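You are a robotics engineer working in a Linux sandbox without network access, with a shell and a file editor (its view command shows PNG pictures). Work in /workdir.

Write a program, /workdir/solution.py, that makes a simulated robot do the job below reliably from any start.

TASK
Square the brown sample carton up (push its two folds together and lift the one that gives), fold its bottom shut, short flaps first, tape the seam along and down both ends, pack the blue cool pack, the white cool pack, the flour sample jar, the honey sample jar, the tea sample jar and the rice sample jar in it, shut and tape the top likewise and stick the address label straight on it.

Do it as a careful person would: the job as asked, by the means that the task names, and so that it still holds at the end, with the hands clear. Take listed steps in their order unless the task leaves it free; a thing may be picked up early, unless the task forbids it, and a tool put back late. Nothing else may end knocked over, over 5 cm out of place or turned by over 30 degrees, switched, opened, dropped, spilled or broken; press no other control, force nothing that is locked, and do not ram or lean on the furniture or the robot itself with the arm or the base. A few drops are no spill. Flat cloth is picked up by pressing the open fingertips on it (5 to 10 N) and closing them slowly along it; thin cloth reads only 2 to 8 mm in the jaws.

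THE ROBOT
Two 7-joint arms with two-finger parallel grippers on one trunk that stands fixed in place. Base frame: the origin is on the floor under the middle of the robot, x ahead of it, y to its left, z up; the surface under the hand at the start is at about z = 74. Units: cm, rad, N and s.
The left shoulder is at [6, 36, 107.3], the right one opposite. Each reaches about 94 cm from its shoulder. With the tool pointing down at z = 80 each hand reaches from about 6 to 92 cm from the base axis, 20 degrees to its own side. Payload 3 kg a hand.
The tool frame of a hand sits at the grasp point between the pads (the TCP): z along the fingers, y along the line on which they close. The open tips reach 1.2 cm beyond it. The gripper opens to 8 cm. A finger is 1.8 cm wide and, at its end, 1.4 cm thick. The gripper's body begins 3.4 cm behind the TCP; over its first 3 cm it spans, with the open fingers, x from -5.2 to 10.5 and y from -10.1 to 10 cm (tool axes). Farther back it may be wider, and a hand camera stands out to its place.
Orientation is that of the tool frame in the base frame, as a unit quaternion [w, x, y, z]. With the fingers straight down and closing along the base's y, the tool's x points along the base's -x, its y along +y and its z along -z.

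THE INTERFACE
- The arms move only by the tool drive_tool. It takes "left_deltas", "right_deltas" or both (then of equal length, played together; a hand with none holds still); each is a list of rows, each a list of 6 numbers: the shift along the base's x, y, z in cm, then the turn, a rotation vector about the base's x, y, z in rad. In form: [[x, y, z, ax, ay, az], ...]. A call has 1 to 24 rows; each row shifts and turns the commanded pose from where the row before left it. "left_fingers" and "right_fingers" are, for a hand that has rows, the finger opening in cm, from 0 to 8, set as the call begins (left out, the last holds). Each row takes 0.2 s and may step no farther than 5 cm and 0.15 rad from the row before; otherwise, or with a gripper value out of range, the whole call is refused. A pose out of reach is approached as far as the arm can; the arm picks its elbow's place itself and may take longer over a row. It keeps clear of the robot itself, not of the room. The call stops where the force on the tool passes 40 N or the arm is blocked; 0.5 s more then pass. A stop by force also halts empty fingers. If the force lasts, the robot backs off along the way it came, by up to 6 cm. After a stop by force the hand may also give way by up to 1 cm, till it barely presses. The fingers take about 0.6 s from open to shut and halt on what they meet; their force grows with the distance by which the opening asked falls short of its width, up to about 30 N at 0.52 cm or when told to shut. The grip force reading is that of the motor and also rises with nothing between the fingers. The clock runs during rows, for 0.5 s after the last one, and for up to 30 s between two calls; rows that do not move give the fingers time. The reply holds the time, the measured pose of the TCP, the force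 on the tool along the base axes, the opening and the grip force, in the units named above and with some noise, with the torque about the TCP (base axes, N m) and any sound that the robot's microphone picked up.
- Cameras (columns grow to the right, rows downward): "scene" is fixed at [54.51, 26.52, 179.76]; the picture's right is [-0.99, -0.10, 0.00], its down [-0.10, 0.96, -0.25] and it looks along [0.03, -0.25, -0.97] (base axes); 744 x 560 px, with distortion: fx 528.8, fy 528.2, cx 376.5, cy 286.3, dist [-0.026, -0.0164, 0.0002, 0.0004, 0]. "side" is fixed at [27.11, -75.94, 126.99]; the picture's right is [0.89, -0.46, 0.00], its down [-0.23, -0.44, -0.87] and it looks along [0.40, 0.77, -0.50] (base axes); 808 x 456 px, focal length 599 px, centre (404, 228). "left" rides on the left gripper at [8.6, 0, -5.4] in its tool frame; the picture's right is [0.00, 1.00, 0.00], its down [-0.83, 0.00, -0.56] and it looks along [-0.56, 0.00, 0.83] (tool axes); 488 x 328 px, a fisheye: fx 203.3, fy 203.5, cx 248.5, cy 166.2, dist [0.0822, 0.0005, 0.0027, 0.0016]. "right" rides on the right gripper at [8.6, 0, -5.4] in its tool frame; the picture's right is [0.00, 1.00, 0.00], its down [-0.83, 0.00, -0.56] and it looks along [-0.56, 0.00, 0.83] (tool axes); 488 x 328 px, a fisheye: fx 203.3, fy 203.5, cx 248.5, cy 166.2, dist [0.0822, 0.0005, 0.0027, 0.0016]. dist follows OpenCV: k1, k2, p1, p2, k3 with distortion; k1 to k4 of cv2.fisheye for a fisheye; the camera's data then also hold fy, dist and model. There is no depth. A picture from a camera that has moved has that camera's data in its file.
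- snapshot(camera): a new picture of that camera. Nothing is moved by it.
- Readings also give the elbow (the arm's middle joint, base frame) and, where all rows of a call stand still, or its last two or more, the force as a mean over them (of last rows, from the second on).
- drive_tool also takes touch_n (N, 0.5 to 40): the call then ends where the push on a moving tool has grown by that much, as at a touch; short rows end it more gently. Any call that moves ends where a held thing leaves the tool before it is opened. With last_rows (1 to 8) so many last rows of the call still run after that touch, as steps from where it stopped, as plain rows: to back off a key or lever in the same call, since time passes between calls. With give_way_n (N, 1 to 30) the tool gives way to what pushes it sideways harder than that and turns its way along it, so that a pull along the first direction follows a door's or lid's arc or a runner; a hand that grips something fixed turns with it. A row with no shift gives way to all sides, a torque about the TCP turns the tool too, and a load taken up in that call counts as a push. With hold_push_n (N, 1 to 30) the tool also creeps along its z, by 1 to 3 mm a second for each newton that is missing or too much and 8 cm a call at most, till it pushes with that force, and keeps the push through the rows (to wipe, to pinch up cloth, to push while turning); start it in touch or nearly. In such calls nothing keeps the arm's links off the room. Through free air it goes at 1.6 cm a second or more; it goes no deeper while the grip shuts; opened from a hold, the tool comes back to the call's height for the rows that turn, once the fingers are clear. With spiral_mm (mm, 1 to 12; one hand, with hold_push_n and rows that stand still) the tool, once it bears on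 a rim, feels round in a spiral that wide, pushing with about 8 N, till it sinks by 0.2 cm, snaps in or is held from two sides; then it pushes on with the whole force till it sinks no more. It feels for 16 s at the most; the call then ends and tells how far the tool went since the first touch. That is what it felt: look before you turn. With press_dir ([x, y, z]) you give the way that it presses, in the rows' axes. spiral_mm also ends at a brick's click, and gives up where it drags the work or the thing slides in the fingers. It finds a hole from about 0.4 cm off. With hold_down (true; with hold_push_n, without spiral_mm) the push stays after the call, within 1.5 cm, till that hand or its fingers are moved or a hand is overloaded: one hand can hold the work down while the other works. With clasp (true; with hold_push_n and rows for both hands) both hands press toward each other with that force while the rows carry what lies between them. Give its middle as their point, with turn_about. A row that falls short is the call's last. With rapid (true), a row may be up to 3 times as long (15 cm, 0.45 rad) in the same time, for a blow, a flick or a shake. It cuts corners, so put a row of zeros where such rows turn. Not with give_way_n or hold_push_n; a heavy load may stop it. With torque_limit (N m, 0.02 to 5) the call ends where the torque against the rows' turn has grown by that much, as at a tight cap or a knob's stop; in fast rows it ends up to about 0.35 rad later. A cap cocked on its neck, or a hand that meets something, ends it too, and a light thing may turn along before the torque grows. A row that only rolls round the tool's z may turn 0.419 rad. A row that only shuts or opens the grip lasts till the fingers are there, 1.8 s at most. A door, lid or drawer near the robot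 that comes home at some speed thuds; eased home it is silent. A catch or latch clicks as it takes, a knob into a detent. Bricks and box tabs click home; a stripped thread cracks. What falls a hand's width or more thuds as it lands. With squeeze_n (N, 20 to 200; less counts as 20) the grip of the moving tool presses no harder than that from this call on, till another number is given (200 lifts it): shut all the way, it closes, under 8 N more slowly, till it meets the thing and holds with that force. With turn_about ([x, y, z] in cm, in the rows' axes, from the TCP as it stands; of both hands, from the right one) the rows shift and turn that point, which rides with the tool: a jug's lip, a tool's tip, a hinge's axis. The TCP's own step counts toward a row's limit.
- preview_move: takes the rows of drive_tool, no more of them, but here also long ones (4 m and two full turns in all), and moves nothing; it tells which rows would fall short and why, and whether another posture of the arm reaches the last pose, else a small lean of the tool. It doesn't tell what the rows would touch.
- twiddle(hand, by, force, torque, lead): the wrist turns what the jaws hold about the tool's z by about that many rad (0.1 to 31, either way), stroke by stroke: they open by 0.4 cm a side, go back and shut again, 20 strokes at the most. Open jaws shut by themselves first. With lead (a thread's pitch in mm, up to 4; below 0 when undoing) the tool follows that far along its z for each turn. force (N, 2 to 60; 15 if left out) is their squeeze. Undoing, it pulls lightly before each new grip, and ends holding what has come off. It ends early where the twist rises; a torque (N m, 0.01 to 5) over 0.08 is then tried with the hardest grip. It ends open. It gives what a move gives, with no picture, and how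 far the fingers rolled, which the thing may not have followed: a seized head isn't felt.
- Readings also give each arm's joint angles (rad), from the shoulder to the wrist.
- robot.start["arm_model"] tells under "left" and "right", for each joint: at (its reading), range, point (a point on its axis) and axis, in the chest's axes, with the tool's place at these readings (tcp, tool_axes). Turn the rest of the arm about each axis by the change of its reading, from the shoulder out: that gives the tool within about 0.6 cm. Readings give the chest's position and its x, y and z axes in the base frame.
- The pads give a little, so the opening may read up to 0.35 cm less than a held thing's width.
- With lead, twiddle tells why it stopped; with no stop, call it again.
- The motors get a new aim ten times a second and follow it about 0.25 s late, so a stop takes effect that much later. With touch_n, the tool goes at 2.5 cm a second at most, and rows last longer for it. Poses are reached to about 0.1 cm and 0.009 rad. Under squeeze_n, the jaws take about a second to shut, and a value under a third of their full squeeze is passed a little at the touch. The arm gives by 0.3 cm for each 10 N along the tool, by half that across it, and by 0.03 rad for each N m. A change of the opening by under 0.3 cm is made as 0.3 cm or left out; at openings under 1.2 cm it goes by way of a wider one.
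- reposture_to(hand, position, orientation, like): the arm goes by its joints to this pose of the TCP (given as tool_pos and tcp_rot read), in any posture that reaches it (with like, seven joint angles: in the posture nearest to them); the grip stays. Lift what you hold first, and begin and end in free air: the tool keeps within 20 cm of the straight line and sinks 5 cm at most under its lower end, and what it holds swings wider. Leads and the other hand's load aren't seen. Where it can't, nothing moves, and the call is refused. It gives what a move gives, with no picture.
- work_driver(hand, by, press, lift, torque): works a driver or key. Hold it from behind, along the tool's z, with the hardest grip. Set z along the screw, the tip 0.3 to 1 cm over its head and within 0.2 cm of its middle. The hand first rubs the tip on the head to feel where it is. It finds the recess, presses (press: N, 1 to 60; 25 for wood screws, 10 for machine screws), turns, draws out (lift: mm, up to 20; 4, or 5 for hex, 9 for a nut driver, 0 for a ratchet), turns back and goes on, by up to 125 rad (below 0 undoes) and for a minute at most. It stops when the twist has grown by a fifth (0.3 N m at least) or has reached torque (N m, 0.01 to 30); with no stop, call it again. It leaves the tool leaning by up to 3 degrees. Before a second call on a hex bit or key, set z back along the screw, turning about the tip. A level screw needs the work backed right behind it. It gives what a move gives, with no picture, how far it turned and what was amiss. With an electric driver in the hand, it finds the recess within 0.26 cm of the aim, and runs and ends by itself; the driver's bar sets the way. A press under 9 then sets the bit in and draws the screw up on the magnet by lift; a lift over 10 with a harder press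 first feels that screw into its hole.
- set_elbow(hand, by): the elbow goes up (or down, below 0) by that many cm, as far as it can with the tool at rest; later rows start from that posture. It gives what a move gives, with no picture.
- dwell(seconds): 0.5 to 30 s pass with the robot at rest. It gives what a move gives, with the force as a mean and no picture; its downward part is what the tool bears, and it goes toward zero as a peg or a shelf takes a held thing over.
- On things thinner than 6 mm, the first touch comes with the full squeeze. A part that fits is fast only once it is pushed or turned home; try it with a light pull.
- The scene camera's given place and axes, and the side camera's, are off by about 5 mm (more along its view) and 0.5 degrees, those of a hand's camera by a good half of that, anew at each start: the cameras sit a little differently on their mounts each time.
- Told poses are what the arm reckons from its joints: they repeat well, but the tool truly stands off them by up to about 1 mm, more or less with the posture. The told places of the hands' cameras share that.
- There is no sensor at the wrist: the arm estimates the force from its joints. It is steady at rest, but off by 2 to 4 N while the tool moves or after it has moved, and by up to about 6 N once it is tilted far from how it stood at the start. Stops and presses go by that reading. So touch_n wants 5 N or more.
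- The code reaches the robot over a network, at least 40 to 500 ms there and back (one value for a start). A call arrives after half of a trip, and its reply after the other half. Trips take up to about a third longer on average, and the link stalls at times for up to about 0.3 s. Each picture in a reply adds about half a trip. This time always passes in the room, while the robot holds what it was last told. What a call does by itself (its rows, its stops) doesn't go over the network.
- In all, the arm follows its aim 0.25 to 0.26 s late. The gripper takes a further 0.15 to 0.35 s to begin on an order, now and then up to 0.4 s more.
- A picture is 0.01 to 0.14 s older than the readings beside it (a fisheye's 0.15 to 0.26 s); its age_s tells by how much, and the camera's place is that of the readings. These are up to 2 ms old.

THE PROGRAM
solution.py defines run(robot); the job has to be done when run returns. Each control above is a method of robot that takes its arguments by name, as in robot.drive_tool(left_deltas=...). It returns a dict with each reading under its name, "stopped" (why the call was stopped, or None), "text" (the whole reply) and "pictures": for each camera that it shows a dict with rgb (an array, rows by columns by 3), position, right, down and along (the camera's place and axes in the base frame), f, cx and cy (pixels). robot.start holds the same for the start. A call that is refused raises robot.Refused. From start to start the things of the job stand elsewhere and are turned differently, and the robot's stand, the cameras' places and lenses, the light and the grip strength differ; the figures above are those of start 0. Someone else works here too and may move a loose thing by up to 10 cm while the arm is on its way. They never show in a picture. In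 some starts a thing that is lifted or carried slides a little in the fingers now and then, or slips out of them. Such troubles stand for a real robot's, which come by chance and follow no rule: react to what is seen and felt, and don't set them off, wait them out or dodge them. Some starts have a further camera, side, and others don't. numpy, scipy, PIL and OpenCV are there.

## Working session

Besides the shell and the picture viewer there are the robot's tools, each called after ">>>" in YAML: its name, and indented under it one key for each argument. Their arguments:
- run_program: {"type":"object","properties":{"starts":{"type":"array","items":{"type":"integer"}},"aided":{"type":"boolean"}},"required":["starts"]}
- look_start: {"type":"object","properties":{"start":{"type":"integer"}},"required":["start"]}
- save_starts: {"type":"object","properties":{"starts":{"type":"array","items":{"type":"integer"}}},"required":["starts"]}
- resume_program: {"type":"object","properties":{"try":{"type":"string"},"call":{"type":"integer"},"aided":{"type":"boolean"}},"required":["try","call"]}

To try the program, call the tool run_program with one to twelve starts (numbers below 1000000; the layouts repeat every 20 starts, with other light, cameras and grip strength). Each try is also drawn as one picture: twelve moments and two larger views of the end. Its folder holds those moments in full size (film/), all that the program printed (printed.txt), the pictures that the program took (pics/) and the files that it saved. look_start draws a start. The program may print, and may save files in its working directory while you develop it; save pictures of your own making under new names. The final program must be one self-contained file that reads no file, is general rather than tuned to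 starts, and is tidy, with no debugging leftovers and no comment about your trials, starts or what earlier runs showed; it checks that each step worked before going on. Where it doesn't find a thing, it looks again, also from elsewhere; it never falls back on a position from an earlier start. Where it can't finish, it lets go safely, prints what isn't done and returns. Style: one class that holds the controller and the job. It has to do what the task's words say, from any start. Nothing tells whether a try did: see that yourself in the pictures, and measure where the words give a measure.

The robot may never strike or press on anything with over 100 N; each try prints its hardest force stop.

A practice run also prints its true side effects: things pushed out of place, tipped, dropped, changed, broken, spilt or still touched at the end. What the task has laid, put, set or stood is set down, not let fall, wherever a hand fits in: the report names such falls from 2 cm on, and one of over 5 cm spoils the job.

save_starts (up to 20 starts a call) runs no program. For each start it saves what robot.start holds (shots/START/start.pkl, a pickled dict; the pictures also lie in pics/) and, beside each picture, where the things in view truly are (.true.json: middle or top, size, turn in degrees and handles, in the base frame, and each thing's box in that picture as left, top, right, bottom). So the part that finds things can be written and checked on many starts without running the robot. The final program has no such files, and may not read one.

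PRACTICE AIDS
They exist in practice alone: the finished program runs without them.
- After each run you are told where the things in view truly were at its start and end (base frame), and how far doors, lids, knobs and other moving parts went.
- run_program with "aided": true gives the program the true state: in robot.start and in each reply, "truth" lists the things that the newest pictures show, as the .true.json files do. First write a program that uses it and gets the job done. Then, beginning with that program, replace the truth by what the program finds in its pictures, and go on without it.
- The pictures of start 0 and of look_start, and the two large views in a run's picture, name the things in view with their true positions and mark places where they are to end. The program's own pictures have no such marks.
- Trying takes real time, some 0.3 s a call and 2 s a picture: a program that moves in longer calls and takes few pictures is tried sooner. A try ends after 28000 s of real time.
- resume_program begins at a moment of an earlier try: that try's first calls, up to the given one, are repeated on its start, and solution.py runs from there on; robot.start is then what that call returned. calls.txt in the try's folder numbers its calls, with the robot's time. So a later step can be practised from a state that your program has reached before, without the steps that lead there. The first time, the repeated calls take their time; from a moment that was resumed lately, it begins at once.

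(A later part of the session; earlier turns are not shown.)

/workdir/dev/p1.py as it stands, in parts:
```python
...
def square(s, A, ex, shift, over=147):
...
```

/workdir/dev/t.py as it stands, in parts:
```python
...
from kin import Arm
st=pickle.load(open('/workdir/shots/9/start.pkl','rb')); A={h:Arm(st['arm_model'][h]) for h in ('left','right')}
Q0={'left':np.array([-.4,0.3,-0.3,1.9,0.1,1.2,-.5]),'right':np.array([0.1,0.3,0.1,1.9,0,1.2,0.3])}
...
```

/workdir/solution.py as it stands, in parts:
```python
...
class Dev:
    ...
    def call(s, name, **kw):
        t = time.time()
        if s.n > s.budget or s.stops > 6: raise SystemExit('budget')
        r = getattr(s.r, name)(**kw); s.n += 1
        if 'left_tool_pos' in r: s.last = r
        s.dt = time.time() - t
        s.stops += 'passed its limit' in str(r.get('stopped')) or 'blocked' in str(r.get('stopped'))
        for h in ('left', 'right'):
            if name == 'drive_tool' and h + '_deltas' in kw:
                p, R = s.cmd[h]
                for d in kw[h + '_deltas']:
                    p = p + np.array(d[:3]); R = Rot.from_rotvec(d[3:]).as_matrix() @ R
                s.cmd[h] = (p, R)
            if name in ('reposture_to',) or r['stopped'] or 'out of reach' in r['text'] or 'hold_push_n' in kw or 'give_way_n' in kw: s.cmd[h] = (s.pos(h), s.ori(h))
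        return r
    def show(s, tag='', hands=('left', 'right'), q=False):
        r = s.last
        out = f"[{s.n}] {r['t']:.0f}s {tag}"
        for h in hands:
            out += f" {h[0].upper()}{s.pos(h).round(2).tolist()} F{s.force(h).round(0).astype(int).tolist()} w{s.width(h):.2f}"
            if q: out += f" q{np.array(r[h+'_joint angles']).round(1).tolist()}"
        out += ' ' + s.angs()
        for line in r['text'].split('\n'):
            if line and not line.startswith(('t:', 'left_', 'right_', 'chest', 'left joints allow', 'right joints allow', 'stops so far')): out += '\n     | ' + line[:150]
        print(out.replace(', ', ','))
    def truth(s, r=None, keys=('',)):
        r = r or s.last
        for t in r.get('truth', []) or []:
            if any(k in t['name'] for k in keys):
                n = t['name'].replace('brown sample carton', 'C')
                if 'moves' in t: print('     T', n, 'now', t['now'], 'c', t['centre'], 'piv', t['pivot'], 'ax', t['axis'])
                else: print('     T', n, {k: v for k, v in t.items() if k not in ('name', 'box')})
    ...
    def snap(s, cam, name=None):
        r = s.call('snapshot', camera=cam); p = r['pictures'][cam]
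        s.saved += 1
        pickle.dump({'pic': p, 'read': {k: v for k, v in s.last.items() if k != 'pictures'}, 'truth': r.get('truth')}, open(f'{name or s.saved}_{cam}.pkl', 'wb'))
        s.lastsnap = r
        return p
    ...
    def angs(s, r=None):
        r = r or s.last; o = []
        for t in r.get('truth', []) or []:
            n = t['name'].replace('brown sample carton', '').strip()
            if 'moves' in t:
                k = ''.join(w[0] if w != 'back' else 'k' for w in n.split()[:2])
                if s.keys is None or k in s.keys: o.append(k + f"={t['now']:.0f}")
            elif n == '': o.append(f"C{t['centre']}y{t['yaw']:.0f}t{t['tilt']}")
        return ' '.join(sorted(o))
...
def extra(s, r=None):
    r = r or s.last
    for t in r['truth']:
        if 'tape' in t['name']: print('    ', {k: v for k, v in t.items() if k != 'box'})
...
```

```bash
mkdir -p /workdir/dev/src; cd /workdir/dev
cat > src/00_head.py <<'E'
"""Erects a flat carton, tapes its bottom, packs it, tapes its top and labels it. Units: cm, degrees, N."""
import cv2
import numpy as np
from scipy import ndimage, optimize
from scipy.spatial.transform import Rotation

X, Y, Z = np.eye(3)
HANDS = ('left', 'right')
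TABLE = 74.0
LONG, SHORT = 12.2, 8.7         # from the carton's middle to the middle of an end wall, of a side wall
CARD, FLAP = .35, 8.6           # the card's thickness, a flap's length
BOTTOM_UP, TOP_UP = 92.9, 84.6  # height of the shut face with the carton upside down, upright
WORK, TAPE = 90, 20             # heading of the carton's long axis for packing, for taping


def vec(*values):
    return np.array(values, float)


def unit(v):
    return np.asarray(v, float) / np.linalg.norm(v)


def sin(deg):
    return np.sin(np.radians(deg))


def cos(deg):
    return np.cos(np.radians(deg))


def rot(axis, deg):
    return Rotation.from_rotvec(unit(axis) * np.radians(deg)).as_matrix()


def heading(deg):
    return vec(cos(deg), sin(deg), 0)


def bearing(v):
    return float(np.degrees(np.arctan2(v[1], v[0])))


def frame(z, x):
    """The tool's axes with the fingers along z and the camera's side toward x."""
    z = unit(z)
    x = unit(x - z * (x @ z))
    return np.column_stack([x, np.cross(z, x), z])


def leaning(side, deg, camera):
    """The tool's axes with the fingers down and the wrist leaning toward a side."""
    return frame(-Z * cos(deg) - side * sin(deg), camera)


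class Trouble(Exception):
    """A step did not work."""


E
cat > src/10_ctl.py <<'E'
class Packer:
    def __init__(self, robot):
        self.robot = robot
        self.now = robot.start
        self.aim = {hand: self.pose(hand) for hand in HANDS}
        self.middle, self.yaw = None, WORK
        self.level = BOTTOM_UP

    # ------------------------------------------------------------------ moving and feeling

    def pose(self, hand):
        w, x, y, z = self.now[hand + '_tcp_rot']
        return vec(*self.now[hand + '_tool_pos']), Rotation.from_quat([x, y, z, w]).as_matrix()

    def force(self, hand):
        return vec(*self.now[hand + '_force'])

    def width(self, hand):
        return self.now[hand + '_gripper_width']

    def call(self, name, **args):
        reply = getattr(self.robot, name)(**args)
        if 'left_tool_pos' in reply:
            self.now = reply
        return reply

    def move(self, left=None, right=None, step=4., turn=.14, grip=None, **options):
        """Drives the hands through equally many poses; None in a pose keeps that part. Tells why it stopped."""
        paths = {hand: path for hand, path in zip(HANDS, (left, right)) if path}
        rows, ends = {hand: [] for hand in paths}, {hand: [] for hand in paths}
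        last = dict(self.aim)
        for poses in zip(*paths.values()):
            legs = {}
            for hand, (p, axes) in zip(paths, poses):
                p0, axes0 = last[hand]
                last[hand] = (p0 if p is None else p, axes0 if axes is None else axes)
                legs[hand] = (p0, axes0, last[hand][0] - p0, Rotation.from_matrix(last[hand][1] @ axes0.T).as_rotvec())
            count = max(1, *(int(np.ceil(max(np.linalg.norm(shift) / step, np.linalg.norm(spin) / turn) - 1e-6))
                             for _, _, shift, spin in legs.values()))
            for hand, (p0, axes0, shift, spin) in legs.items():
                for k in range(1, count + 1):
                    rows[hand].append((np.r_[shift, spin] / count).tolist())
                    ends[hand].append((p0 + shift * k / count,
                                       Rotation.from_rotvec(spin * k / count).as_matrix() @ axes0))
        fingers = {hand + '_fingers': float(width) for hand, width in (grip or {}).items()}
        for first in range(0, len(next(iter(rows.values()))), 24):
            reply = self.call('drive_tool', **{hand + '_deltas': rows[hand][first:first + 24] for hand in paths},
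                              **fingers, **options)
            lost = reply['stopped'] or 'out of reach' in reply['text'] or 'hold_push_n' in options
            for hand in paths:
                self.aim[hand] = self.pose(hand) if lost else ends[hand][first:first + 24][-1]
            if reply['stopped']:
                return reply['stopped']
        return None

    def go(self, hand, *poses, width=None, **options):
        return self.move(**{hand: poses}, grip=None if width is None else {hand: width}, **options)

    def shift(self, hand, by, **options):
        return self.go(hand, (self.aim[hand][0] + by, None), **options)

    def both(self, poses, **options):
        return self.move([pair[0] for pair in poses], [pair[1] for pair in poses], **options)

    def grip(self, hand, width, **options):
        self.go(hand, *[(None, None)] * 4, width=width, **options)
        return self.width(hand)

    def wait(self, seconds):
        self.call('dwell', seconds=seconds)

    def press(self, hand, way, newtons, reach, stiffness=45., rest=None):
        """Moves along a way in short steps till the hand pushes that hard. Tells whether it does."""
        rest = self.force(hand) if rest is None else rest
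        gone = 0
        for _ in range(int(reach / .15) + 1):
            lacking = newtons + (self.force(hand) - rest) @ way
            if lacking < 1 or gone >= reach:
                break
            step = float(np.clip(lacking / stiffness, .08, .4))
            self.go(hand, (self.aim[hand][0] + step * way, None), (None, None))
            gone += step
        return newtons + (self.force(hand) - rest) @ way < 1

    def retire(self, *hands):
        """Lifts hands clear and takes them to the side, fingers down."""
        paths = {}
        for hand in hands:
            p, side = self.aim[hand][0], 1 if hand == 'left' else -1
            high = max(p[2], 110)
            paths[hand] = [(vec(p[0], p[1], high), None), (vec(45, 38 * side, 110), frame(-Z, -X))]
        self.move(**paths)

    # ------------------------------------------------------------------ the carton's frame

    @property
    def along(self):
        """The carton's long axis, toward its left or far end."""
        return heading(self.yaw)

    @property
    def across(self):
        """The carton's short axis, toward its near or left side."""
        return heading(self.yaw + 90)

    def at(self, along, across, z):
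        return vec(*self.middle[:2], z) + along * self.along + across * self.across

E
cat > src/30_work.py <<'E'
    # ------------------------------------------------------------------ squaring up and turning over

    def square_up(self):
        """Pushes the two folds together, lifts the right one and bends the tube past square, so that it rests square."""
        fold, axis = self.find_flat()
        left = np.cross(Z, axis)

        def stop(p, lean=6):
            axes = leaning(left, lean, left)
            return p - axes @ vec(-.9, 0, 1.2), axes

        def lifter(p):
            axes = leaning(-left, 7, -axis)
            return p - axes @ vec(0, -4, 1.2), axes

        def squeeze():
            return (self.force('left') - self.force('right')) @ left / 2 - rest

        def corner(angle):
            return -(23.7 + 17 * cos(angle) + .4 * sin(angle)) * left + 17 * sin(angle) * Z

        near, far = fold + .6 * left + .38 * Z, fold - 41.8 * left + .85 * Z
        self.both([(stop(near + 22 * Z), lifter(far + 22 * Z)), (stop(near + 3 * Z), lifter(far + 3 * Z))],
                  grip={'left': 4, 'right': 8})
        self.both([(stop(near), lifter(far))], step=1)
        rest = 0
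        rest = squeeze()
        for _ in range(14):
            near, far = near - .1 * left, far + .1 * left
            self.both([(stop(near), lifter(far))] * 2)
            if squeeze() > 5:
                break
        else:
            raise Trouble('the two folds were not felt')
        far = far + 3 * Z + .15 * left
        self.both([(stop(near), lifter(far))], step=.6)
        for _ in range(4):
            far = far + .2 * left
            self.both([(stop(near), lifter(far))] * 2)
            if squeeze() > 28:
                raise Trouble('the fold does not give')
        path = []
        for angle in range(20, 81, 5):
            foot = near - (.1 + np.interp(angle, [30, 75], [0, 12])) * left + np.interp(angle, [20, 35], [0, 1.2]) * Z
            path.append((stop(foot, np.interp(angle, [40, 75], [6, 28])), lifter(foot + corner(angle))))
        self.both(path, step=2)
        angle, edge = 82., foot + corner(82) - Z
        self.both([(stop(foot - .4 * Z, 28), lifter(edge))], step=.5)
        if not self.press('right', -Z, 12, 2.5, rest=0 * Z):
            raise Trouble('the tube did not open')
        edge = edge + self.aim['right'][0] - lifter(edge)[0]
        base = edge[2] + .35 - 17 * sin(angle)
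        self.shift('left', left, step=.25)
        clear = self.aim['left'][0]
        self.go('left', (clear + 3 * left + 2 * Z, None), (clear + 16 * left + 25 * Z, leaning(left, 0, left)))

        def swing(start, end):
            return 17 * ((cos(start) - cos(end)) * left + (sin(end) - sin(start)) * Z)

        for _ in range(16):
            ahead = min(angle + 4, 135)
            outward = sin(angle) * Z - cos(angle) * left
            surplus = self.force('right') @ outward - np.interp(angle, [95, 125], [13, 6])
            edge = edge + swing(angle, ahead) + np.clip(surplus / 60, -.15, .3) * outward
            self.go('right', lifter(edge), lifter(edge))
            angle = ahead
            if angle > 115:
                p, axes = self.pose('right')
                height = (p + axes @ vec(0, -4, 1.2))[2] - base + .35 * cos(angle)
                angle = 180 - np.degrees(np.arcsin(min(1, height / 17)))
            if angle > 134:
                break
        self.wait(16)
        back = [lifter(edge + swing(angle, to) + .6 * Z) for to in np.linspace(angle, 100, 7)]
        self.go('right', *back, (back[-1][0] + 6 * Z - 3 * left, None), step=2)
        self.middle, self.yaw = foot - 12.5 * left, bearing(left)

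    def roll_over(self, axis, half, centre, size, grasp, roll, to, yaw=0.):
        """Clasps the carton between the fingertips of both hands and sets it down turned by a right angle.

        It is clasped along the axis at the grasp point; size is its half length across that axis and its half height.
        """
        def hands(point, gap, angle, swivel=0.):
            pair = []
            for outward in (axis, -axis):
                axes = rot(Z, swivel) @ rot(axis, angle) @ leaning(outward, 80, Z)
                pair.append((point + rot(Z, swivel) @ outward * gap - axes @ vec(.9, 0, 1.2), axes))
            return pair

        def squeeze():
            return (self.force('left') - self.force('right')) @ axis / 2

        high = vec(*grasp[:2], max(grasp[2] + 6, min(self.aim[hand][0][2] for hand in HANDS)))
        self.both([hands(high, half + 5, roll), hands(grasp, half + 3, roll)], grip={'left': 3, 'right': 3})
        rest, gap = squeeze(), half + .2
        self.both([hands(grasp, gap, roll)], step=.8)
        for _ in range(6):
            gap -= .22
            self.both([hands(grasp, gap, roll)] * 2)
            if squeeze() - rest > 6.5:
                break
        else:
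            raise Trouble('the carton was not felt between the hands')
        path = []
        for part in np.linspace(0, 1, 10):
            middle = centre + part * (to - centre)
            middle[2] = TABLE + size[0] * sin(90 * part) + size[1] * cos(90 * part) + 1.2
            point = middle + rot(Z, yaw * part) @ rot(axis, 90 * part) @ (grasp - centre)
            path.append(hands(point, gap, roll + 90 * part, yaw * part))
        self.both(path, step=2)
        point = point - 1.1 * Z
        self.both([hands(point, gap, roll + 90, yaw)] * 2, step=.4)
        self.both([hands(point, gap + 1, roll + 90, yaw), hands(point, gap + 4, roll + 90, yaw)], step=1)
        self.middle, self.yaw = to, self.yaw + yaw

    def stand_up(self):
        """Stands the tube on its top flaps."""
        self.roll_over(self.along, LONG + CARD / 2, self.at(0, 0, TABLE + 8.85), (13.6, 8.85),
                       self.at(0, 3, TABLE + 15), -45, self.work_place, WORK - self.yaw)
        self.move(*[[(self.aim[hand][0] + 18 * Z, None)] for hand in HANDS])

    def turn_upright(self):
        """Rolls the carton over an end onto its taped bottom."""
        half, middle = SHORT + CARD / 2, self.middle
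        self.roll_over(self.across, half, self.at(0, 0, TABLE + 9.45), (12.4, 9.45), self.at(-4, 0, 90), -45, middle)
        self.roll_over(self.across, half, self.at(0, 0, TABLE + 12.4), (9.45, 12.4), self.at(.5, 0, 92.5), -90, middle)
        self.move(*[[(self.aim[hand][0] + 20 * Z, None)] for hand in HANDS])
        self.level = TOP_UP

    def swivel(self, to, yaw):
        """Takes the open carton by a long flap and slides it to another place and heading."""
        def holding(height):
            return self.at(0, -SHORT, self.level + height), frame(-Z, -self.along)

        self.go('right', (vec(*self.aim['right'][0][:2], max(self.aim['right'][0][2], self.level + 16)), None),
                holding(16), width=5)
        self.go('right', holding(6.6), step=2)
        if not .1 < self.grip('right', 0) < .8:
            raise Trouble('the long flap is not in the fingers')
        start, first, path = self.middle, self.yaw, []
        for part in np.linspace(0, 1, 10):
            self.middle, self.yaw = start + part * (to - start), first + part * (yaw - first)
            path.append(holding(6.65))
        self.go('right', *path, turn=.08, step=1.5)
        self.grip('right', 5)
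        self.go('right', holding(16))

    # ------------------------------------------------------------------ folding

    def on_flap(self, hinge, outward, angle, radius, lean, camera, width=8.):
        """The pose in which the inner finger of an open hand lies on a flap that is folded in by that angle."""
        flap, normal = Z * cos(angle) - outward * sin(angle), outward * cos(angle) + Z * sin(angle)
        axes = leaning(outward, lean, camera)
        tip = hinge + radius * flap + normal * (CARD / 2 + .7 * abs(cos(lean + angle)))
        return tip - axes @ vec(0, -(width / 2 + .7) * np.sign(axes[:, 1] @ outward), 1.2), axes

    def fold_short_flaps(self, depth):
        """Bends both short flaps well past level, since they spring back."""
        def hands(angle, off=0., up=0.):
            lean = np.interp(angle, [45, 100, 150], [35, 15, 8])
            return [self.on_flap(self.at(end * (LONG + off), -2.7, self.level - .6 + up), end * self.along,
                                 angle, 4.2, lean, self.across) for end in (1, -1)]

        self.both([hands(0, 8, 14), hands(0, 6), hands(0, 1.5)], grip={'left': 8, 'right': 8})
        self.both([hands(angle) for angle in np.linspace(0, depth, 20)], step=1)
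        self.wait(11)
        self.both([hands(angle) for angle in np.linspace(depth, 60, 6)] + [hands(50, 5, 3), hands(50, 6, 14)], step=2)

    def on_long_flap(self, side, along, angle, off=0., up=0., radius=5., lean=40.):
        hinge = self.at(along, side * (SHORT + off), self.level - .2 + up)
        return self.on_flap(hinge, side * self.across, angle, radius, lean, -self.along)

    def fold_long_flaps(self):
        """Folds both long flaps at once, so that their pushes cancel."""
        def hands(angle, off=0., up=0.):
            apart = np.interp(angle, [62, 86], [0, 8.5])
            return [self.on_long_flap(side, -side * apart, angle, off, up) for side in (1, -1)]

        self.both([hands(0, 7, 14), hands(0, 5), hands(0, 1.5)], grip={'left': 8, 'right': 8})
        self.both([hands(angle) for angle in np.linspace(0, 90, 19)], step=1.2)

    def hold_seam(self):
        """The left hand takes over both long flaps at the near end; the right hand leaves."""
        def holder(across, lean, height):
            axes = leaning(-self.along, lean, -self.along)
            return self.at(-8.8, across, self.level + height) - axes @ vec(.9, 0, 1.2), axes

        rest = vec(0, 0, 2.5)
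        hinge = self.at(-8.5, SHORT, self.level - .2)
        self.go('left', self.on_flap(hinge, self.across, 89, 6, 25, -self.along, 2), (None, None), width=2, step=1)
        self.go('left', holder(4.2, 22, .15), holder(0, 22, .15), holder(0, 10, .1), step=1, turn=.1)
        if not self.press('left', -Z, 19, 1.2, rest=rest):
            raise Trouble('the long flaps are not under the left hand')
        self.shift('right', 2 * Z - self.across, step=1)
        self.shift('right', 10 * Z - 12 * self.across)

    # ------------------------------------------------------------------ taping

    def take_gun(self):
        handle, nose = self.find_gun()
        axes = frame(-Z, -nose)
        self.gun_place = (handle + 4.5 * nose, axes)
        self.go('right', (vec(*self.aim['right'][0][:2], 108), None), (vec(*self.gun_place[0][:2], 100), axes), width=6)
        self.go('right', self.gun_place, step=2.5)
        if not 1.8 < self.grip('right', 0) < 2.5:
            raise Trouble('the tape gun is not in the fingers')

    def put_gun(self):
        p, axes = self.gun_place
        self.go('right', (vec(*p[:2], 105), axes), (p + 3 * Z, axes), step=3, turn=.1)
        self.go('right', (p + .1 * Z, axes), step=.7)
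        self.grip('right', 6)
        self.shift('right', 25 * Z)

    def gun_at(self, along, height, pitch):
        """The pose that puts the gun's roller there on the seam's plane, with the handle raised by that angle."""
        nose = cos(pitch) * self.along - sin(pitch) * Z
        back = sin(pitch) * self.along + cos(pitch) * Z
        return self.at(along, 0, self.level + height) - 18.76 * nose + 3.08 * back, frame(np.cross(back, nose), -nose)

    def tape_seam(self):
        """Rolls the tape up the far end, along the seam and down the near end, and cuts it there."""
        end, roller = LONG + CARD / 2, 1.2
        self.shift('right', 3 * Z, step=1)
        self.shift('right', 30 * Z, step=3)
        _, upright = self.gun_at(0, 0, 86)
        aside = self.gun_at(6, 4, 86)[0] - 18 * self.across
        self.go('right', (aside, upright), self.gun_at(end + 3.5, 4, 86), self.gun_at(end + 3.5, -5.5, 86),
                step=3, turn=.1)
        self.go('right', self.gun_at(end + 2, -5.5, 86), (None, None), (None, None), step=.5)
        rest = self.force('right')
        if not self.press('right', -self.along, 6, 3, stiffness=12, rest=rest):
            raise Trouble('the roller does not meet the far end')
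        far = end + 2 + (self.aim['right'][0] - self.gun_at(end + 2, -5.5, 86)[0]) @ self.along
        top = .85
        self.note('far', far - end)
        for z in (-3, 0):
            self.go('right', self.gun_at(far, z, 86), step=.6)
        self.go('right', *[self.gun_at(end + (far - end) * cos(a), top * sin(a), 86) for a in (25, 50, 70, 90)], step=.3)
        for k in (2, 5, 8):
            self.go('right', self.gun_at(end - k, top, 88), step=.6)
        self.hold_side()
        for k, pitch in ((12, 70), (18, 52), (2 * end, 42)):
            self.go('right', self.gun_at(end - k, np.interp(pitch, [42, 88], [.3, top]), pitch), step=1, turn=.06)
        self.go('right', *[self.gun_at(-end - .6 * sin(a), .3 * cos(a), 42) for a in (25, 50, 70, 90)], step=.3)
        for z in (-1.5, -3.5, -5.5):
            self.go('right', self.gun_at(-end - .6, z, 42), step=.6)
        for pitch in (48, 52, 56, 60):
            self.go('right', self.gun_at(-end - .6, -5.5, pitch), turn=.04)
            if 'snap' in self.now['text']:
                break
        else:
            raise Trouble('the tape was not cut')
        self.go('right', self.gun_at(-end - 3, -5, pitch), self.gun_at(-end - 3, 5, pitch), step=1.5)
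        self.shift('right', -18 * self.across + 6 * self.along)
        self.shift('left', 3 * Z, step=1.5)

    def hold_side(self):
        """The tape now holds the flaps; the left hand makes way for the gun and holds the carton by its edge."""
        axes = leaning(self.across, 12, self.across)

        def holder(along, across, height):
            return self.at(along, across, self.level + height) - axes @ vec(.9, 0, 1.2), axes

        self.shift('left', 2 * Z, step=.7)
        self.go('left', (self.aim['left'][0] + 6 * self.across, None), holder(-7, 11, 2), holder(0, 8.3, 2),
                holder(0, 8.3, .5), (None, None), width=8, step=3)
        if not self.press('left', -Z, 15, 1.5):
            raise Trouble('the carton is not under the left hand')

E
cat > src/60_job.py <<'E'
    # ------------------------------------------------------------------ the job

    def steps(self):
        return [
            ('survey', self.survey),
            ('square', self.square_up),
            ('stand', self.stand_up),
            ('short', lambda: self.fold_short_flaps(150)),
            ('swivel', lambda: (self.retire('left'), self.swivel(self.tape_place, TAPE))),
            ('long', lambda: (self.fold_long_flaps(), self.hold_seam())),
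            ('gun', self.take_gun),
            ('tape', self.tape_seam),
            ('putgun', self.put_gun),
            ('flip', self.turn_upright),
        ]

E
cat > src/80_dev.py <<'E'

import pickle, base64, time, json
np.set_printoptions(precision=2, suppress=True, linewidth=200)
_LOG = open('log.txt', 'w')
def print(*a, **k):
    _LOG.write(' '.join(str(x) for x in a) + '\n'); _LOG.flush()
class Dev(Packer):
    n = 0; stops = 0; stage = ''; shots = 0
    def note(self, *a): print('   note', *a)
    def T(self, name, reply=None):
        for t in (reply or self.now).get('truth') or []:
            if t['name'].endswith(name): return t
    def brief(self):
        o = []
        for t in self.now.get('truth') or []:
            n = t['name'].replace('brown sample carton', '').strip()
            if 'moves' in t:
                k = ''.join(w[0] if w != 'back' else 'k' for w in n.split()[:2])
                if abs(t['now']) > 1.5 and k not in ('kw', 'rw'): o.append(k + f"={t['now']:.0f}")
            elif n == '': o.append(f"C{t['centre']}y{t['yaw']:.0f}t{t['tilt']}")
        return ' '.join(sorted(o))
    def call(self, name, **args):
        if self.n - self.base > CFG.get('budget', 900) or self.stops > 5: raise SystemExit('budget')
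        r = super().call(name, **args); self.n += 1
        self.stops += 'passed its limit' in str(r.get('stopped')) or 'blocked' in str(r.get('stopped'))
        if name == 'snapshot':
            self.shots += 1
            pickle.dump({'pic': r['pictures'][args['camera']], 'read': {k: v for k, v in self.now.items() if k != 'pictures'}, 'truth': r.get('truth'), 'box': (self.middle, self.yaw, self.level)},
                        open(f"{self.n:03d}_{self.stage}_{args['camera']}.pkl", 'wb'))
            return r
        out = f"[{self.n}] {r['t']:.0f}s {self.stage}"
        for h in HANDS:
            if h + '_deltas' in args or name != 'drive_tool':
                q = np.array(r[h + '_joint angles']); rg = np.array(self.robot.start['arm_model'][h]['range']) if 'arm_model' in self.robot.start else None
                mg = np.minimum(q - LO, HI - q)
                out += f" {h[0].upper()}{self.pose(h)[0].round(1).tolist()} F{self.force(h).round(0).astype(int).tolist()} w{self.width(h):.1f}"
                if mg.min() < .2: out += f" !q{mg.argmin() + 1}:{q[mg.argmin()]:.2f}"
        out += ' ' + self.brief()
        for line in r['text'].split('\n'):
            if line and not line.startswith(('t:', 'left_', 'right_', 'chest', 'left joints allow', 'right joints allow', 'stops so far')): out += ' | ' + line[:170]
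        print(out.replace(', ', ',').replace('heard: ', '~'))
        return r
    def snap(self, camera):
        try: return self.call('snapshot', camera=camera)
        except self.robot.Refused: return self.call('snapshot', camera='scene')
    def true_box(self):
        t = self.T('inside', self.snap('scene'))
        if t: print('   box believed', self.middle[:2], round(self.yaw, 1), 'true', t['top'], t['yaw'] % 180)
        return t
    def run(self):
        self.base = 0; first = None
        if CFG.get('state'):
            st = pickle.loads(base64.b64decode(CFG['state'])); self.__dict__.update(st); self.base = self.n; first = st['stage']
        try:
            for name, step in self.steps():
                if first and name != first: continue
                first = None; self.stage = name
                st = {k: v for k, v in self.__dict__.items() if k not in ('robot', 'now', 'base')}
                pickle.dump(st, open(f'state_{name}.pkl', 'wb'))
                print(f'== {name} at call {self.n}', 'qL', np.round(self.now['left_joint angles'], 1), 'qR', np.round(self.now['right_joint angles'], 1))
                step()
                if name in CFG.get('check', ()): self.true_box()
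                if name == CFG.get('until'): break
        except Trouble as e:
            print('TROUBLE', e)
        except Exception:
            import traceback; print(traceback.format_exc())
        self.stage = 'end'; self.snap('side')
LO = np.array([-2.86, -1.73, -2.86, .1, -2.86, -.58, -3.65]); HI = np.array([2.86, 1.73, 2.86, 3.04, 2.86, 3.12, 2.08])
E
cat > src/82_truth.py <<'E'
class Dev(Dev):
    def survey(self):
        self.retire('left', 'right')
        r = self.snap('scene'); t = self.T('carton', r)
        self.flat = t
        left = heading(t['yaw'] + 180); c = vec(*t['centre'][:2], TABLE) - 8.5 * left
        y = float(np.clip(c[1], -20, -8))
        self.work_place = vec(max(54, t['centre'][0] - 5), y, TABLE)
        self.tape_place = vec(50 if t['centre'][0] < 45 else 57, y, TABLE)
    def find_flat(self):
        t = self.flat; left = heading(t['yaw'] + 180)
        return vec(*t['centre'][:2], TABLE) + 12.05 * left, heading(t['yaw'] + 90)
    def find_gun(self):
        t = self.T('tape gun', self.snap('scene')) or self.T('tape gun', self.snap('right')); print('   gun', t)
        u = heading(t['yaw']); v = np.cross(Z, u)
        return vec(*t['centre'][:2], 76.9) - 9.28 * u - 1.81 * v, u
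E
cat > src/89_run.py <<'E'
def run(robot):
    Dev(robot).run()
E
cat > b <<'E'
#!/usr/bin/env python3
"""build solution.py: ./b [final] [notruth] [from=RUN:STAGE] [until=STAGE] [check=a,b] [x=extra.py]"""
import sys, glob, base64, pickle, py_compile
a = dict((x.split('=', 1) + [1])[:2] for x in sys.argv[1:])
fs = sorted(glob.glob('/workdir/dev/src/*.py')); num = lambda f: int(f.split('/')[-1][:2])
src = ''.join(open(f).read() for f in fs if num(f) < 80)
if 'final' in a: src = src.rstrip() + '\n\n\ndef run(robot):\n    Packer(robot).run()\n'
else:
    cfg = {k: a[k] for k in ('until',) if k in a}; cfg['check'] = a.get('check', '').split(',')
    if 'budget' in a: cfg['budget'] = int(a['budget'])
    if 'from' in a:
        r, st = a['from'].split(':'); d = glob.glob(f'/workdir/runs/{r}*')[0]; raw = open(f'{d}/state_{st}.pkl', 'rb').read()
        cfg['state'] = base64.b64encode(raw).decode(); print('resume', d.split('/')[-1], 'call', pickle.loads(raw).get('n', 0))
    src += f'\nCFG = {cfg!r}\n' + open('/workdir/dev/src/80_dev.py').read()
    if 'notruth' not in a: src += open('/workdir/dev/src/82_truth.py').read()
    if 'x' in a: src += open('/workdir/dev/' + a['x']).read()
    src += open('/workdir/dev/src/89_run.py').read()
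open('/workdir/solution.py', 'w').write(src); py_compile.compile('/workdir/solution.py', doraise=True)
E
chmod +x b; ./b until=long check=stand,swivel
```

```text
(no output)
```

>>> run_program:
  starts: [9,2,17]
  aided: true

```text
start 9: the program ran to its end; ended at 154 s after 81 calls; force stops 0; side effects: out carton front bottom is still touched; picture: runs/029_start9/film.png
truly, at the start (base frame, cm): brown sample carton middle [59.0, -8.5, 74.2], turned -90.0 degrees; blue cool pack middle [45.9, 35.7, 75.2], turned -120.0 degrees; brown sample carton inside top [54.5, -8.5, 82.8], turned -90.0 degrees; white cool pack middle [57.3, 36.7, 75.2], turned -44.0 degrees; flour sample jar middle [48.5, 10.0, 76.0], turned -102.0 degrees; honey sample jar middle [44.9, 18.2, 76.0], turned 13.0 degrees; tea sample jar middle [57.0, 10.0, 76.0], turned -75.0 degrees; rice sample jar middle [44.9, 26.5, 76.0], turned 106.0 degrees; address label middle [72.0, 16.5, 81.5], turned -90.0 degrees; brown sample carton left bottom flap middle [50.0, -5.0, 74.9], turned to 0.0 degrees (shut 90.0, open 0.0); brown sample carton front bottom flap middle [49.6, -8.5, 74.2], turned to 0.0 degrees (shut 90.0, open 0.0); brown sample carton left wall middle [59.0, -5.0, 74.9], turned to 2.0 degrees (shut 90.0, open 0.0); brown sample carton back bottom flap middle [49.6, -25.5, 75.2], turned to 0.0 degrees (shut 90.0, open 0.0); brown sample carton left top flap middle [68.0, -5.0, 74.9], turned to 0.0 degrees (shut 90.0, open 0.0); brown sample carton back wall middle [59.0, -25.5, 75.2], turned to 178.0 degrees (shut 90.0, open 0.0); brown sample carton front top flap middle [68.4, -8.5, 74.2], turned to 0.0 degrees (shut 90.0, open 0.0)
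truly, at the end (base frame, cm): brown sample carton middle [52.8, -16.2, 87.6], turned -112.0 degrees; blue cool pack middle [45.9, 35.7, 75.2], turned -120.0 degrees; brown sample carton inside top [60.8, -19.4, 92.1], turned -112.0 degrees; white cool pack middle [57.3, 36.7, 75.2], turned -44.0 degrees; flour sample jar middle [48.5, 10.0, 76.0], turned -102.0 degrees; honey sample jar middle [44.9, 18.2, 76.0], turned 13.0 degrees; tea sample jar middle [56.9, 11.1, 76.0], turned -67.0 degrees; rice sample jar middle [44.9, 26.5, 76.0], turned 106.0 degrees; address label middle [72.0, 16.5, 81.5], turned -90.0 degrees; brown sample carton front bottom flap middle [55.9, -17.5, 95.4], turned to 51.8 degrees (shut 90.0, open 0.0); brown sample carton right bottom flap middle [57.9, -27.1, 92.3], turned to 89.7 degrees (shut 90.0, open 0.0); brown sample carton right wall middle [56.2, -31.0, 87.6], turned to 87.7 degrees (shut 90.0, open 0.0); brown sample carton back bottom flap middle [65.5, -22.0, 95.4], turned to 51.5 degrees (shut 90.0, open 0.0); brown sample carton left bottom flap middle [63.5, -12.4, 92.4], turned to 89.2 degrees (shut 90.0, open 0.0); brown sample carton front top flap middle [52.6, -16.2, 78.3], turned to -1.8 degrees (shut 90.0, open 0.0); brown sample carton back wall middle [68.6, -23.3, 87.6], turned to 92.3 degrees (shut 90.0, open 0.0)
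truly, parts that move: brown sample carton left bottom flap turns from 90 (shut) to 0 (open) degrees: 0 at the start, 0 to 145.2 on the way, 89.2 at the end; brown sample carton front bottom flap turns from 90 (shut) to 0 (open) degrees: 0 at the start, 0 to 51.9 on the way, 51.8 at the end; brown sample carton left wall turns from 90 (shut) to 0 (open) degrees: 2 at the start, 2 to 135 on the way, 88 at the end; brown sample carton back bottom flap turns from 90 (shut) to 0 (open) degrees: 0 at the start, -0.1 to 87.6 on the way, 51.5 at the end; brown sample carton left top flap turns from 90 (shut) to 0 (open) degrees: 0 at the start, 0 to 0 on the way, -0 at the end; brown sample carton back wall turns from 90 (shut) to 0 (open) degrees: 178 at the start, 45 to 178 on the way, 92.3 at the end; brown sample carton front top flap turns from 90 (shut) to 0 (open) degrees: 0 at the start, -1.8 to 0.9 on the way, -1.8 at the end; brown sample carton right bottom flap turns from 90 (shut) to 0 (open) degrees: -0 at the start, -0 to 147.7 on the way, 89.7 at the end

start 2: the program ran to its end; ended at 169 s after 80 calls; force stops 0; side effects: out carton front bottom is still touched; picture: runs/029_start2/film.png
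truly, at the start (base frame, cm): brown sample carton middle [52.5, -5.7, 74.2], turned -88.0 degrees; blue cool pack middle [50.2, 21.9, 75.2], turned -26.0 degrees; brown sample carton inside top [48.0, -5.8, 82.8], turned -88.0 degrees; white cool pack middle [68.3, 32.2, 75.2], turned 154.0 degrees; flour sample jar middle [43.7, 13.0, 76.0], turned -93.0 degrees; honey sample jar middle [52.3, 36.8, 76.0], turned -82.0 degrees; tea sample jar middle [78.6, 5.1, 76.0], turned -75.0 degrees; rice sample jar middle [61.1, 12.6, 76.0], turned 64.0 degrees; address label middle [75.0, 18.3, 81.5], turned -89.0 degrees; brown sample carton left bottom flap middle [43.3, -2.5, 74.9], turned to 0.0 degrees (shut 90.0, open 0.0); brown sample carton front bottom flap middle [43.1, -6.0, 74.2], turned to 0.0 degrees (shut 90.0, open 0.0); brown sample carton left wall middle [52.3, -2.1, 74.9], turned to 2.0 degrees (shut 90.0, open 0.0); brown sample carton back bottom flap middle [43.7, -23.0, 75.2], turned to 0.0 degrees (shut 90.0, open 0.0); brown sample carton back wall middle [53.1, -22.6, 75.2], turned to 178.0 degrees (shut 90.0, open 0.0); brown sample carton left top flap middle [61.3, -1.8, 74.9], turned to 0.0 degrees (shut 90.0, open 0.0); brown sample carton right bottom flap middle [44.2, -26.5, 74.5], turned to -0.0 degrees (shut 90.0, open 0.0)
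truly, at the end (base frame, cm): brown sample carton middle [52.6, -13.7, 87.6], turned -121.0 degrees; blue cool pack middle [50.2, 21.9, 75.2], turned -26.0 degrees; brown sample carton inside top [60.1, -18.1, 92.1], turned -121.0 degrees; white cool pack middle [68.3, 32.2, 75.2], turned 154.0 degrees; flour sample jar middle [43.7, 13.0, 76.0], turned -93.0 degrees; honey sample jar middle [52.3, 36.8, 76.0], turned -82.0 degrees; tea sample jar middle [78.6, 5.1, 76.0], turned -75.0 degrees; rice sample jar middle [61.1, 12.6, 76.0], turned 64.0 degrees; address label middle [75.0, 18.3, 81.5], turned -89.0 degrees; brown sample carton front bottom flap middle [56.1, -15.8, 94.1], turned to 70.6 degrees (shut 90.0, open 0.0); brown sample carton right bottom flap middle [56.1, -25.2, 92.3], turned to 89.7 degrees (shut 90.0, open 0.0); brown sample carton right wall middle [53.7, -28.9, 87.6], turned to 87.7 degrees (shut 90.0, open 0.0); brown sample carton back bottom flap middle [64.3, -21.4, 95.4], turned to 51.2 degrees (shut 90.0, open 0.0); brown sample carton left bottom flap middle [63.8, -11.5, 92.2], turned to 91.2 degrees (shut 90.0, open 0.0); brown sample carton front top flap middle [52.5, -13.6, 78.3], turned to -2.8 degrees (shut 90.0, open 0.0); brown sample carton back wall middle [67.2, -23.1, 87.6], turned to 92.3 degrees (shut 90.0, open 0.0)
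truly, parts that move: brown sample carton left bottom flap turns from 90 (shut) to 0 (open) degrees: 0 at the start, 0 to 150.1 on the way, 91.2 at the end; brown sample carton front bottom flap turns from 90 (shut) to 0 (open) degrees: 0 at the start, 0 to 70.6 on the way, 70.6 at the end; brown sample carton left wall turns from 90 (shut) to 0 (open) degrees: 2 at the start, 2 to 119.9 on the way, 87.7 at the end; brown sample carton back bottom flap turns from 90 (shut) to 0 (open) degrees: 0 at the start, 0 to 87 on the way, 51.2 at the end; brown sample carton back wall turns from 90 (shut) to 0 (open) degrees: 178 at the start, 47.9 to 178 on the way, 92.3 at the end; brown sample carton left top flap turns from 90 (shut) to 0 (open) degrees: 0 at the start, 0 to 0 on the way, -0 at the end; brown sample carton right bottom flap turns from 90 (shut) to 0 (open) degrees: -0 at the start, -0 to 145.2 on the way, 89.7 at the end; brown sample carton right wall turns from 90 (shut) to 0 (open) degrees: 2 at the start, 2 to 132.1 on the way, 87.7 at the end

start 17: the program ran to its end; ended at 152 s after 80 calls; force stops 0; side effects: out carton back bottom is still touched; out carton front bottom is still touched; picture: runs/029_start17/film.png
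truly, at the start (base frame, cm): brown sample carton middle [57.7, -13.2, 74.2], turned -87.0 degrees; blue cool pack middle [49.9, 30.4, 75.2], turned -24.0 degrees; brown sample carton inside top [53.2, -13.5, 82.8], turned -87.0 degrees; white cool pack middle [65.6, 26.9, 75.2], turned 33.0 degrees; flour sample jar middle [51.7, 7.8, 76.0], turned 167.0 degrees; honey sample jar middle [56.2, 19.1, 76.0], turned -14.0 degrees; tea sample jar middle [65.9, 14.2, 76.0], turned 39.0 degrees; rice sample jar middle [60.0, 41.8, 76.0], turned 97.0 degrees; address label middle [76.7, 14.9, 81.5], turned -88.0 degrees; brown sample carton left wall middle [57.5, -9.7, 74.9], turned to 2.0 degrees (shut 90.0, open 0.0); brown sample carton front bottom flap middle [48.3, -13.8, 74.2], turned to 0.0 degrees (shut 90.0, open 0.0); brown sample carton back wall middle [58.7, -30.1, 75.2], turned to 178.0 degrees (shut 90.0, open 0.0); brown sample carton left bottom flap middle [48.5, -10.2, 74.9], turned to 0.0 degrees (shut 90.0, open 0.0); brown sample carton back bottom flap middle [49.4, -30.7, 75.2], turned to 0.0 degrees (shut 90.0, open 0.0); brown sample carton front top flap middle [67.1, -12.6, 74.2], turned to 0.0 degrees (shut 90.0, open 0.0); brown sample carton right wall middle [58.9, -33.7, 74.5], turned to 2.0 degrees (shut 90.0, open 0.0)
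truly, at the end (base frame, cm): brown sample carton middle [50.5, -18.7, 87.6], turned -109.0 degrees; blue cool pack middle [49.9, 30.4, 75.2], turned -24.0 degrees; brown sample carton inside top [58.6, -21.6, 92.1], turned -109.0 degrees; white cool pack middle [65.6, 26.9, 75.2], turned 33.0 degrees; flour sample jar middle [51.7, 7.8, 76.0], turned 167.0 degrees; honey sample jar middle [56.2, 19.1, 76.0], turned -14.0 degrees; tea sample jar middle [65.9, 14.2, 76.0], turned 39.0 degrees; rice sample jar middle [60.0, 41.8, 76.0], turned 97.0 degrees; address label middle [76.7, 14.9, 81.5], turned -88.0 degrees; brown sample carton back wall middle [66.6, -25.1, 87.6], turned to 92.3 degrees (shut 90.0, open 0.0); brown sample carton back bottom flap middle [62.9, -23.8, 94.4], turned to 66.8 degrees (shut 90.0, open 0.0); brown sample carton front bottom flap middle [54.5, -20.1, 93.4], turned to 81.1 degrees (shut 90.0, open 0.0); brown sample carton right bottom flap middle [56.1, -29.4, 92.3], turned to 89.6 degrees (shut 90.0, open 0.0); brown sample carton left bottom flap middle [61.0, -14.4, 92.3], turned to 89.5 degrees (shut 90.0, open 0.0); brown sample carton right wall middle [54.5, -33.4, 87.6], turned to 87.7 degrees (shut 90.0, open 0.0); brown sample carton back top flap middle [66.5, -25.1, 78.3], turned to 2.0 degrees (shut 90.0, open 0.0)
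truly, parts that move: brown sample carton left wall turns from 90 (shut) to 0 (open) degrees: 2 at the start, 2 to 135 on the way, 90.2 at the end; brown sample carton front bottom flap turns from 90 (shut) to 0 (open) degrees: 0 at the start, 0 to 81.1 on the way, 81.1 at the end; brown sample carton back wall turns from 90 (shut) to 0 (open) degrees: 178 at the start, 45 to 178 on the way, 92.3 at the end; brown sample carton left bottom flap turns from 90 (shut) to 0 (open) degrees: 0 at the start, 0 to 145 on the way, 89.5 at the end; brown sample carton back bottom flap turns from 90 (shut) to 0 (open) degrees: 0 at the start, 0 to 66.8 on the way, 66.8 at the end; brown sample carton front top flap turns from 90 (shut) to 0 (open) degrees: 0 at the start, 0 to 0.9 on the way, 0.9 at the end; brown sample carton right wall turns from 90 (shut) to 0 (open) degrees: 2 at the start, 2 to 135 on the way, 87.7 at the end; brown sample carton right bottom flap turns from 90 (shut) to 0 (open) degrees: -0 at the start, -0 to 147.5 on the way, 89.6 at the end
```

```bash
cd /workdir/dev; cat ../runs/029_start9/log.txt | cut -c1-190 | sed -n '1,4p;40,100p'
```

```text
== survey at call 0 qL [ 0.1 -0.3  0.1  2.6  0.   0.8  0.2] qR [ 0.5 -0.1  0.1  2.3  0.   0.9  0.6]
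[1] 3s survey L[45.0,38.1,110.0] F[-1,-1,2] w8.0 R[45.0,-38.0,110.0] F[-1,0,-1] w8.0 C[59.0,-8.5,74.2]y-90t0
== square at call 2 qL [ 0.  -0.5 -0.1  2.5 -0.   1.1 -0. ] qR [ 0.2 -0.5 -0.2  2.5 -0.1  1.2  0.1]
[3] 7s square L[59.1,5.1,78.6] F[-2,0,2] w4.0 R[59.1,-34.4,79.5] F[0,0,1] w8.0 C[59.0,-8.5,74.2]y-90t0 lw=2
[39] 47s square R[59.0,-19.2,89.2] F[1,-1,1] w8.0 C[59.0,-21.8,74.2]y-90t0 lw=131
[40] 48s square R[59.0,-18.4,88.3] F[1,-2,0] w8.0 C[59.0,-21.8,74.2]y-90t0 lw=135
[41] 49s square R[59.1,-18.2,88.2] F[0,-3,5] w8.0 C[59.1,-21.6,74.2]y-90t0 lw=135
[42] 65s square L[59.0,9.5,100.9] F[-2,0,2] w4.0 R[59.1,-18.2,88.2] F[0,-3,5] w8.0 C[59.1,-21.6,74.2]y-90t0 lw=135
[43] 68s square R[59.1,-30.0,99.0] F[0,-1,0] w8.0 C[59.0,-21.5,74.2]y-90t0 lw=95
== stand at call 43 qL [ 0.2  0.2  0.2  2.  -0.1  1.  -1.1] qR [ 0.3  0.1 -0.2  2.2  0.2  0.9 -0. ]
[44] 73s stand L[56.6,-4.7,88.6] F[-1,0,2] w3.0 R[56.6,-38.1,88.4] F[-1,0,0] w3.0 C[59.0,-21.5,74.2]y-90t0 lw=94
[45] 74s stand L[56.6,-7.5,88.5] F[-1,-1,3] w3.0 R[56.6,-35.2,88.4] F[0,-1,0] w3.0 C[59.0,-21.5,74.2]y-90t0 lw=91
[46] 75s stand L[56.6,-7.6,88.5] F[0,-1,4] w3.0 R[56.6,-35.0,88.4] F[-1,-2,0] w3.0 C[59.0,-21.5,74.2]y-90t0 lw=91
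[47] 76s stand L[56.6,-7.7,88.5] F[0,3,4] w3.0 R[56.6,-35.0,88.4] F[0,-5,-1] w3.0 C[59.1,-21.4,74.2]y-90t0 lw=90
[48] 77s stand L[56.7,-7.7,88.6] F[-1,6,4] w3.0 R[56.6,-35.0,88.4] F[0,-9,0] w3.0 C[59.1,-21.4,74.2]y-90t0 lw=90
[49] 82s stand L[59.9,-3.4,91.3] F[0,5,3] w3.0 R[59.8,-30.7,91.2] F[0,-10,-2] w3.0 C[45.6,-16.9,88.6]y-90t89 lw=90
[50] 83s stand L[59.9,-3.4,90.2] F[0,6,4] w3.0 R[59.8,-30.7,90.2] F[0,-10,2] w3.0 C[45.6,-17.0,87.7]y-90t90 lw=90
[51] 84s stand L[59.8,0.2,90.3] F[2,-2,3] w3.0 R[59.7,-34.2,90.1] F[0,-2,0] w3.0 C[45.5,-17.0,87.6]y-90t90 lw=90
[52] 86s stand L[59.8,0.2,108.2] F[1,-1,2] w3.0 R[59.8,-34.2,108.1] F[0,-2,-1] w3.0 C[45.5,-17.0,87.6]y-90t90 lw=90
   box believed [ 54. -17.] 90.0 true [54.2, -17.0, 92.1] 90.0
== short at call 53 qL [-0.1  0.3  0.4  2.   1.5  1.2  1.7] qR [-0.   0.4 -0.4  1.9  1.2  2.   1.6]
[54] 91s short L[56.8,1.8,94.8] F[0,-1,3] w8.0 R[56.9,-35.9,94.6] F[0,0,0] w8.0 C[45.5,-17.0,87.6]y-90t90 lw=90
[55] 96s short L[57.0,-3.1,89.9] F[1,-4,6] w8.0 R[56.9,-31.0,89.7] F[1,1,3] w8.0 C[45.6,-16.9,87.6]y-90t90 lb=145 lw=90 rb=148
[56] 108s short L[57.0,-3.1,89.9] F[0,-4,5] w8.0 R[56.9,-31.0,89.7] F[0,0,4] w8.0 C[45.6,-16.9,87.6]y-90t90 lb=145 lw=90 rb=148
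[57] 111s short L[56.9,2.6,107.6] F[-1,-2,2] w8.0 R[56.8,-36.7,107.4] F[0,-1,-1] w8.0 C[45.6,-16.9,87.6]y-90t90 lb=88 lw=90 rb=90
== swivel at call 57 qL [0.1 0.1 0.4 2.1 0.7 0.8 0.1] qR [ 0.1 -0.1 -0.3  2.2  0.6  1.2 -0.5]
[58] 114s swivel L[45.2,37.9,110.0] F[0,0,3] w8.0 C[45.6,-16.9,87.6]y-90t90 lb=88 rb=90
[59] 117s swivel R[62.9,-17.0,108.7] F[2,-1,0] w5.0 C[45.6,-16.9,87.6]y-90t90 lb=88 lw=90 rb=90
[60] 119s swivel R[62.9,-17.0,99.4] F[0,0,-1] w5.0 C[45.6,-16.9,87.6]y-90t90 lb=88 lw=90 rb=90
[61] 121s swivel R[62.9,-17.0,99.3] F[1,0,-1] w0.3 C[45.5,-16.9,87.6]y-90t90 lb=88 lw=90 rb=90
[62] 125s swivel R[60.2,-25.1,99.3] F[0,-2,0] w0.3 C[54.3,-8.8,87.7]y-160t90 lb=88 lw=90 rb=90
[63] 128s swivel R[60.2,-25.2,99.4] F[0,-2,0] w5.0 C[54.3,-8.8,87.6]y-160t90 lb=88 lw=89 rb=90
[64] 129s swivel R[60.1,-25.2,108.8] F[1,-1,-2] w5.0 C[54.3,-8.8,87.6]y-160t90 lb=88 lw=89 rb=90
   box believed [ 57. -17.] 20.0 true [57.3, -16.9, 92.1] 20.0
== long at call 65 qL [-0.2 -0.5  0.1  2.5  0.1  1.2 -0.1] qR [ 0.4  0.  -0.2  2.  -0.   1.1 -0.2]
[66] 132s long L[51.9,-2.7,95.5] F[-1,0,2] w8.0 R[62.4,-31.4,95.4] F[1,-2,-1] w8.0 C[54.3,-8.8,87.6]y-160t90 lb=88 rb=90
[67] 138s long L[46.4,-12.4,91.3] F[-1,-1,5] w8.0 R[68.0,-21.7,91.5] F[-2,-3,9] w8.0 C[52.8,-11.8,87.6]y-132t90 fb=29 kb=85 kt=2 lb=90 lw=92 rb=90
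[68] 139s long L[47.5,-15.5,93.6] F[-2,2,1] w2.0 C[52.7,-12.7,87.6]y-126t90 fb=29 kb=86 lb=90 lw=90 rb=90
[69] 143s long L[49.4,-20.0,94.8] F[-8,2,10] w2.0 C[52.6,-16.1,87.6]y-112t90 fb=44 kb=88 lb=90 lw=88 rb=90
[70] 144s long L[49.4,-20.0,94.7] F[-8,4,13] w1.9 C[52.6,-16.1,87.6]y-112t90 fb=44 kb=88 lb=90 lw=88 rb=90
[71] 145s long L[49.4,-20.0,94.7] F[-8,4,15] w2.0 C[52.6,-16.1,87.6]y-112t90 fb=44 kb=88 lb=90 lw=88 rb=90
[72] 146s long L[49.5,-20.0,94.7] F[-8,4,17] w2.0 C[52.6,-16.1,87.6]y-112t90 fb=46 kb=88 lb=90 lw=88 rb=90
[73] 147s long L[49.5,-20.1,94.6] F[-7,5,18] w1.9 C[52.6,-16.1,87.6]y-112t90 fb=47 kb=88 lb=90 lw=88 rb=90
[74] 148s long L[49.5,-20.0,94.6] F[-6,4,18] w2.0 C[52.5,-16.1,87.6]y-112t90 fb=47 kb=88 lb=90 lw=88 rb=90
[75] 148s long L[49.5,-20.0,94.5] F[-6,5,20] w1.9 C[52.5,-16.1,87.6]y-112t90 fb=49 kb=88 lb=90 rb=90
[76] 150s long L[49.5,-20.0,94.5] F[-6,3,19] w2.0 C[52.5,-16.1,87.6]y-112t90 fb=49 kb=88 lb=90 rb=90
[77] 150s long L[49.6,-20.0,94.5] F[-6,3,20] w2.0 C[52.5,-16.1,87.6]y-112t90 fb=50 kb=88 lb=90 rb=90
[78] 151s long L[49.6,-20.1,94.5] F[-7,3,21] w2.0 C[52.5,-16.1,87.6]y-112t90 fb=51 kb=88 lb=90 rb=90
[79] 152s long R[68.2,-22.5,93.2] F[0,0,0] w8.0 C[52.7,-16.2,87.6]y-112t90 fb=52 kb=64 lb=89 rb=90
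[80] 154s long R[72.4,-33.8,103.0] F[1,-1,-2] w8.0 C[52.8,-16.2,87.6]y-112t90 fb=52 ft=-2 kb=52 lb=89 rb=90
```

```bash
cd /workdir/dev; python3 - <<'E'
p='src/30_work.py'; s=open(p).read()
s=s.replace("""        def hands(angle, off=0., up=0.):
            apart = np.interp(angle, [62, 86], [0, 8.5])
""","""        def hands(angle, off=0., up=0., apart=0.):
""").replace("""np.linspace(0, 90, 19)], step=1.2)
""","""np.linspace(0, 94, 19)], step=1.2)
        self.both([hands(94, apart=8.5)], step=1.2)
""").replace("(clear + 3 * left + 2 * Z, None), (clear + 16 * left + 25 * Z","(clear + 8 * Z, None), (clear + 16 * left + 25 * Z")
open(p,'w').write(s)
E
./b from=029_start9:long until=tape check=long,tape
```

```text
resume 029_start9 call 65
```

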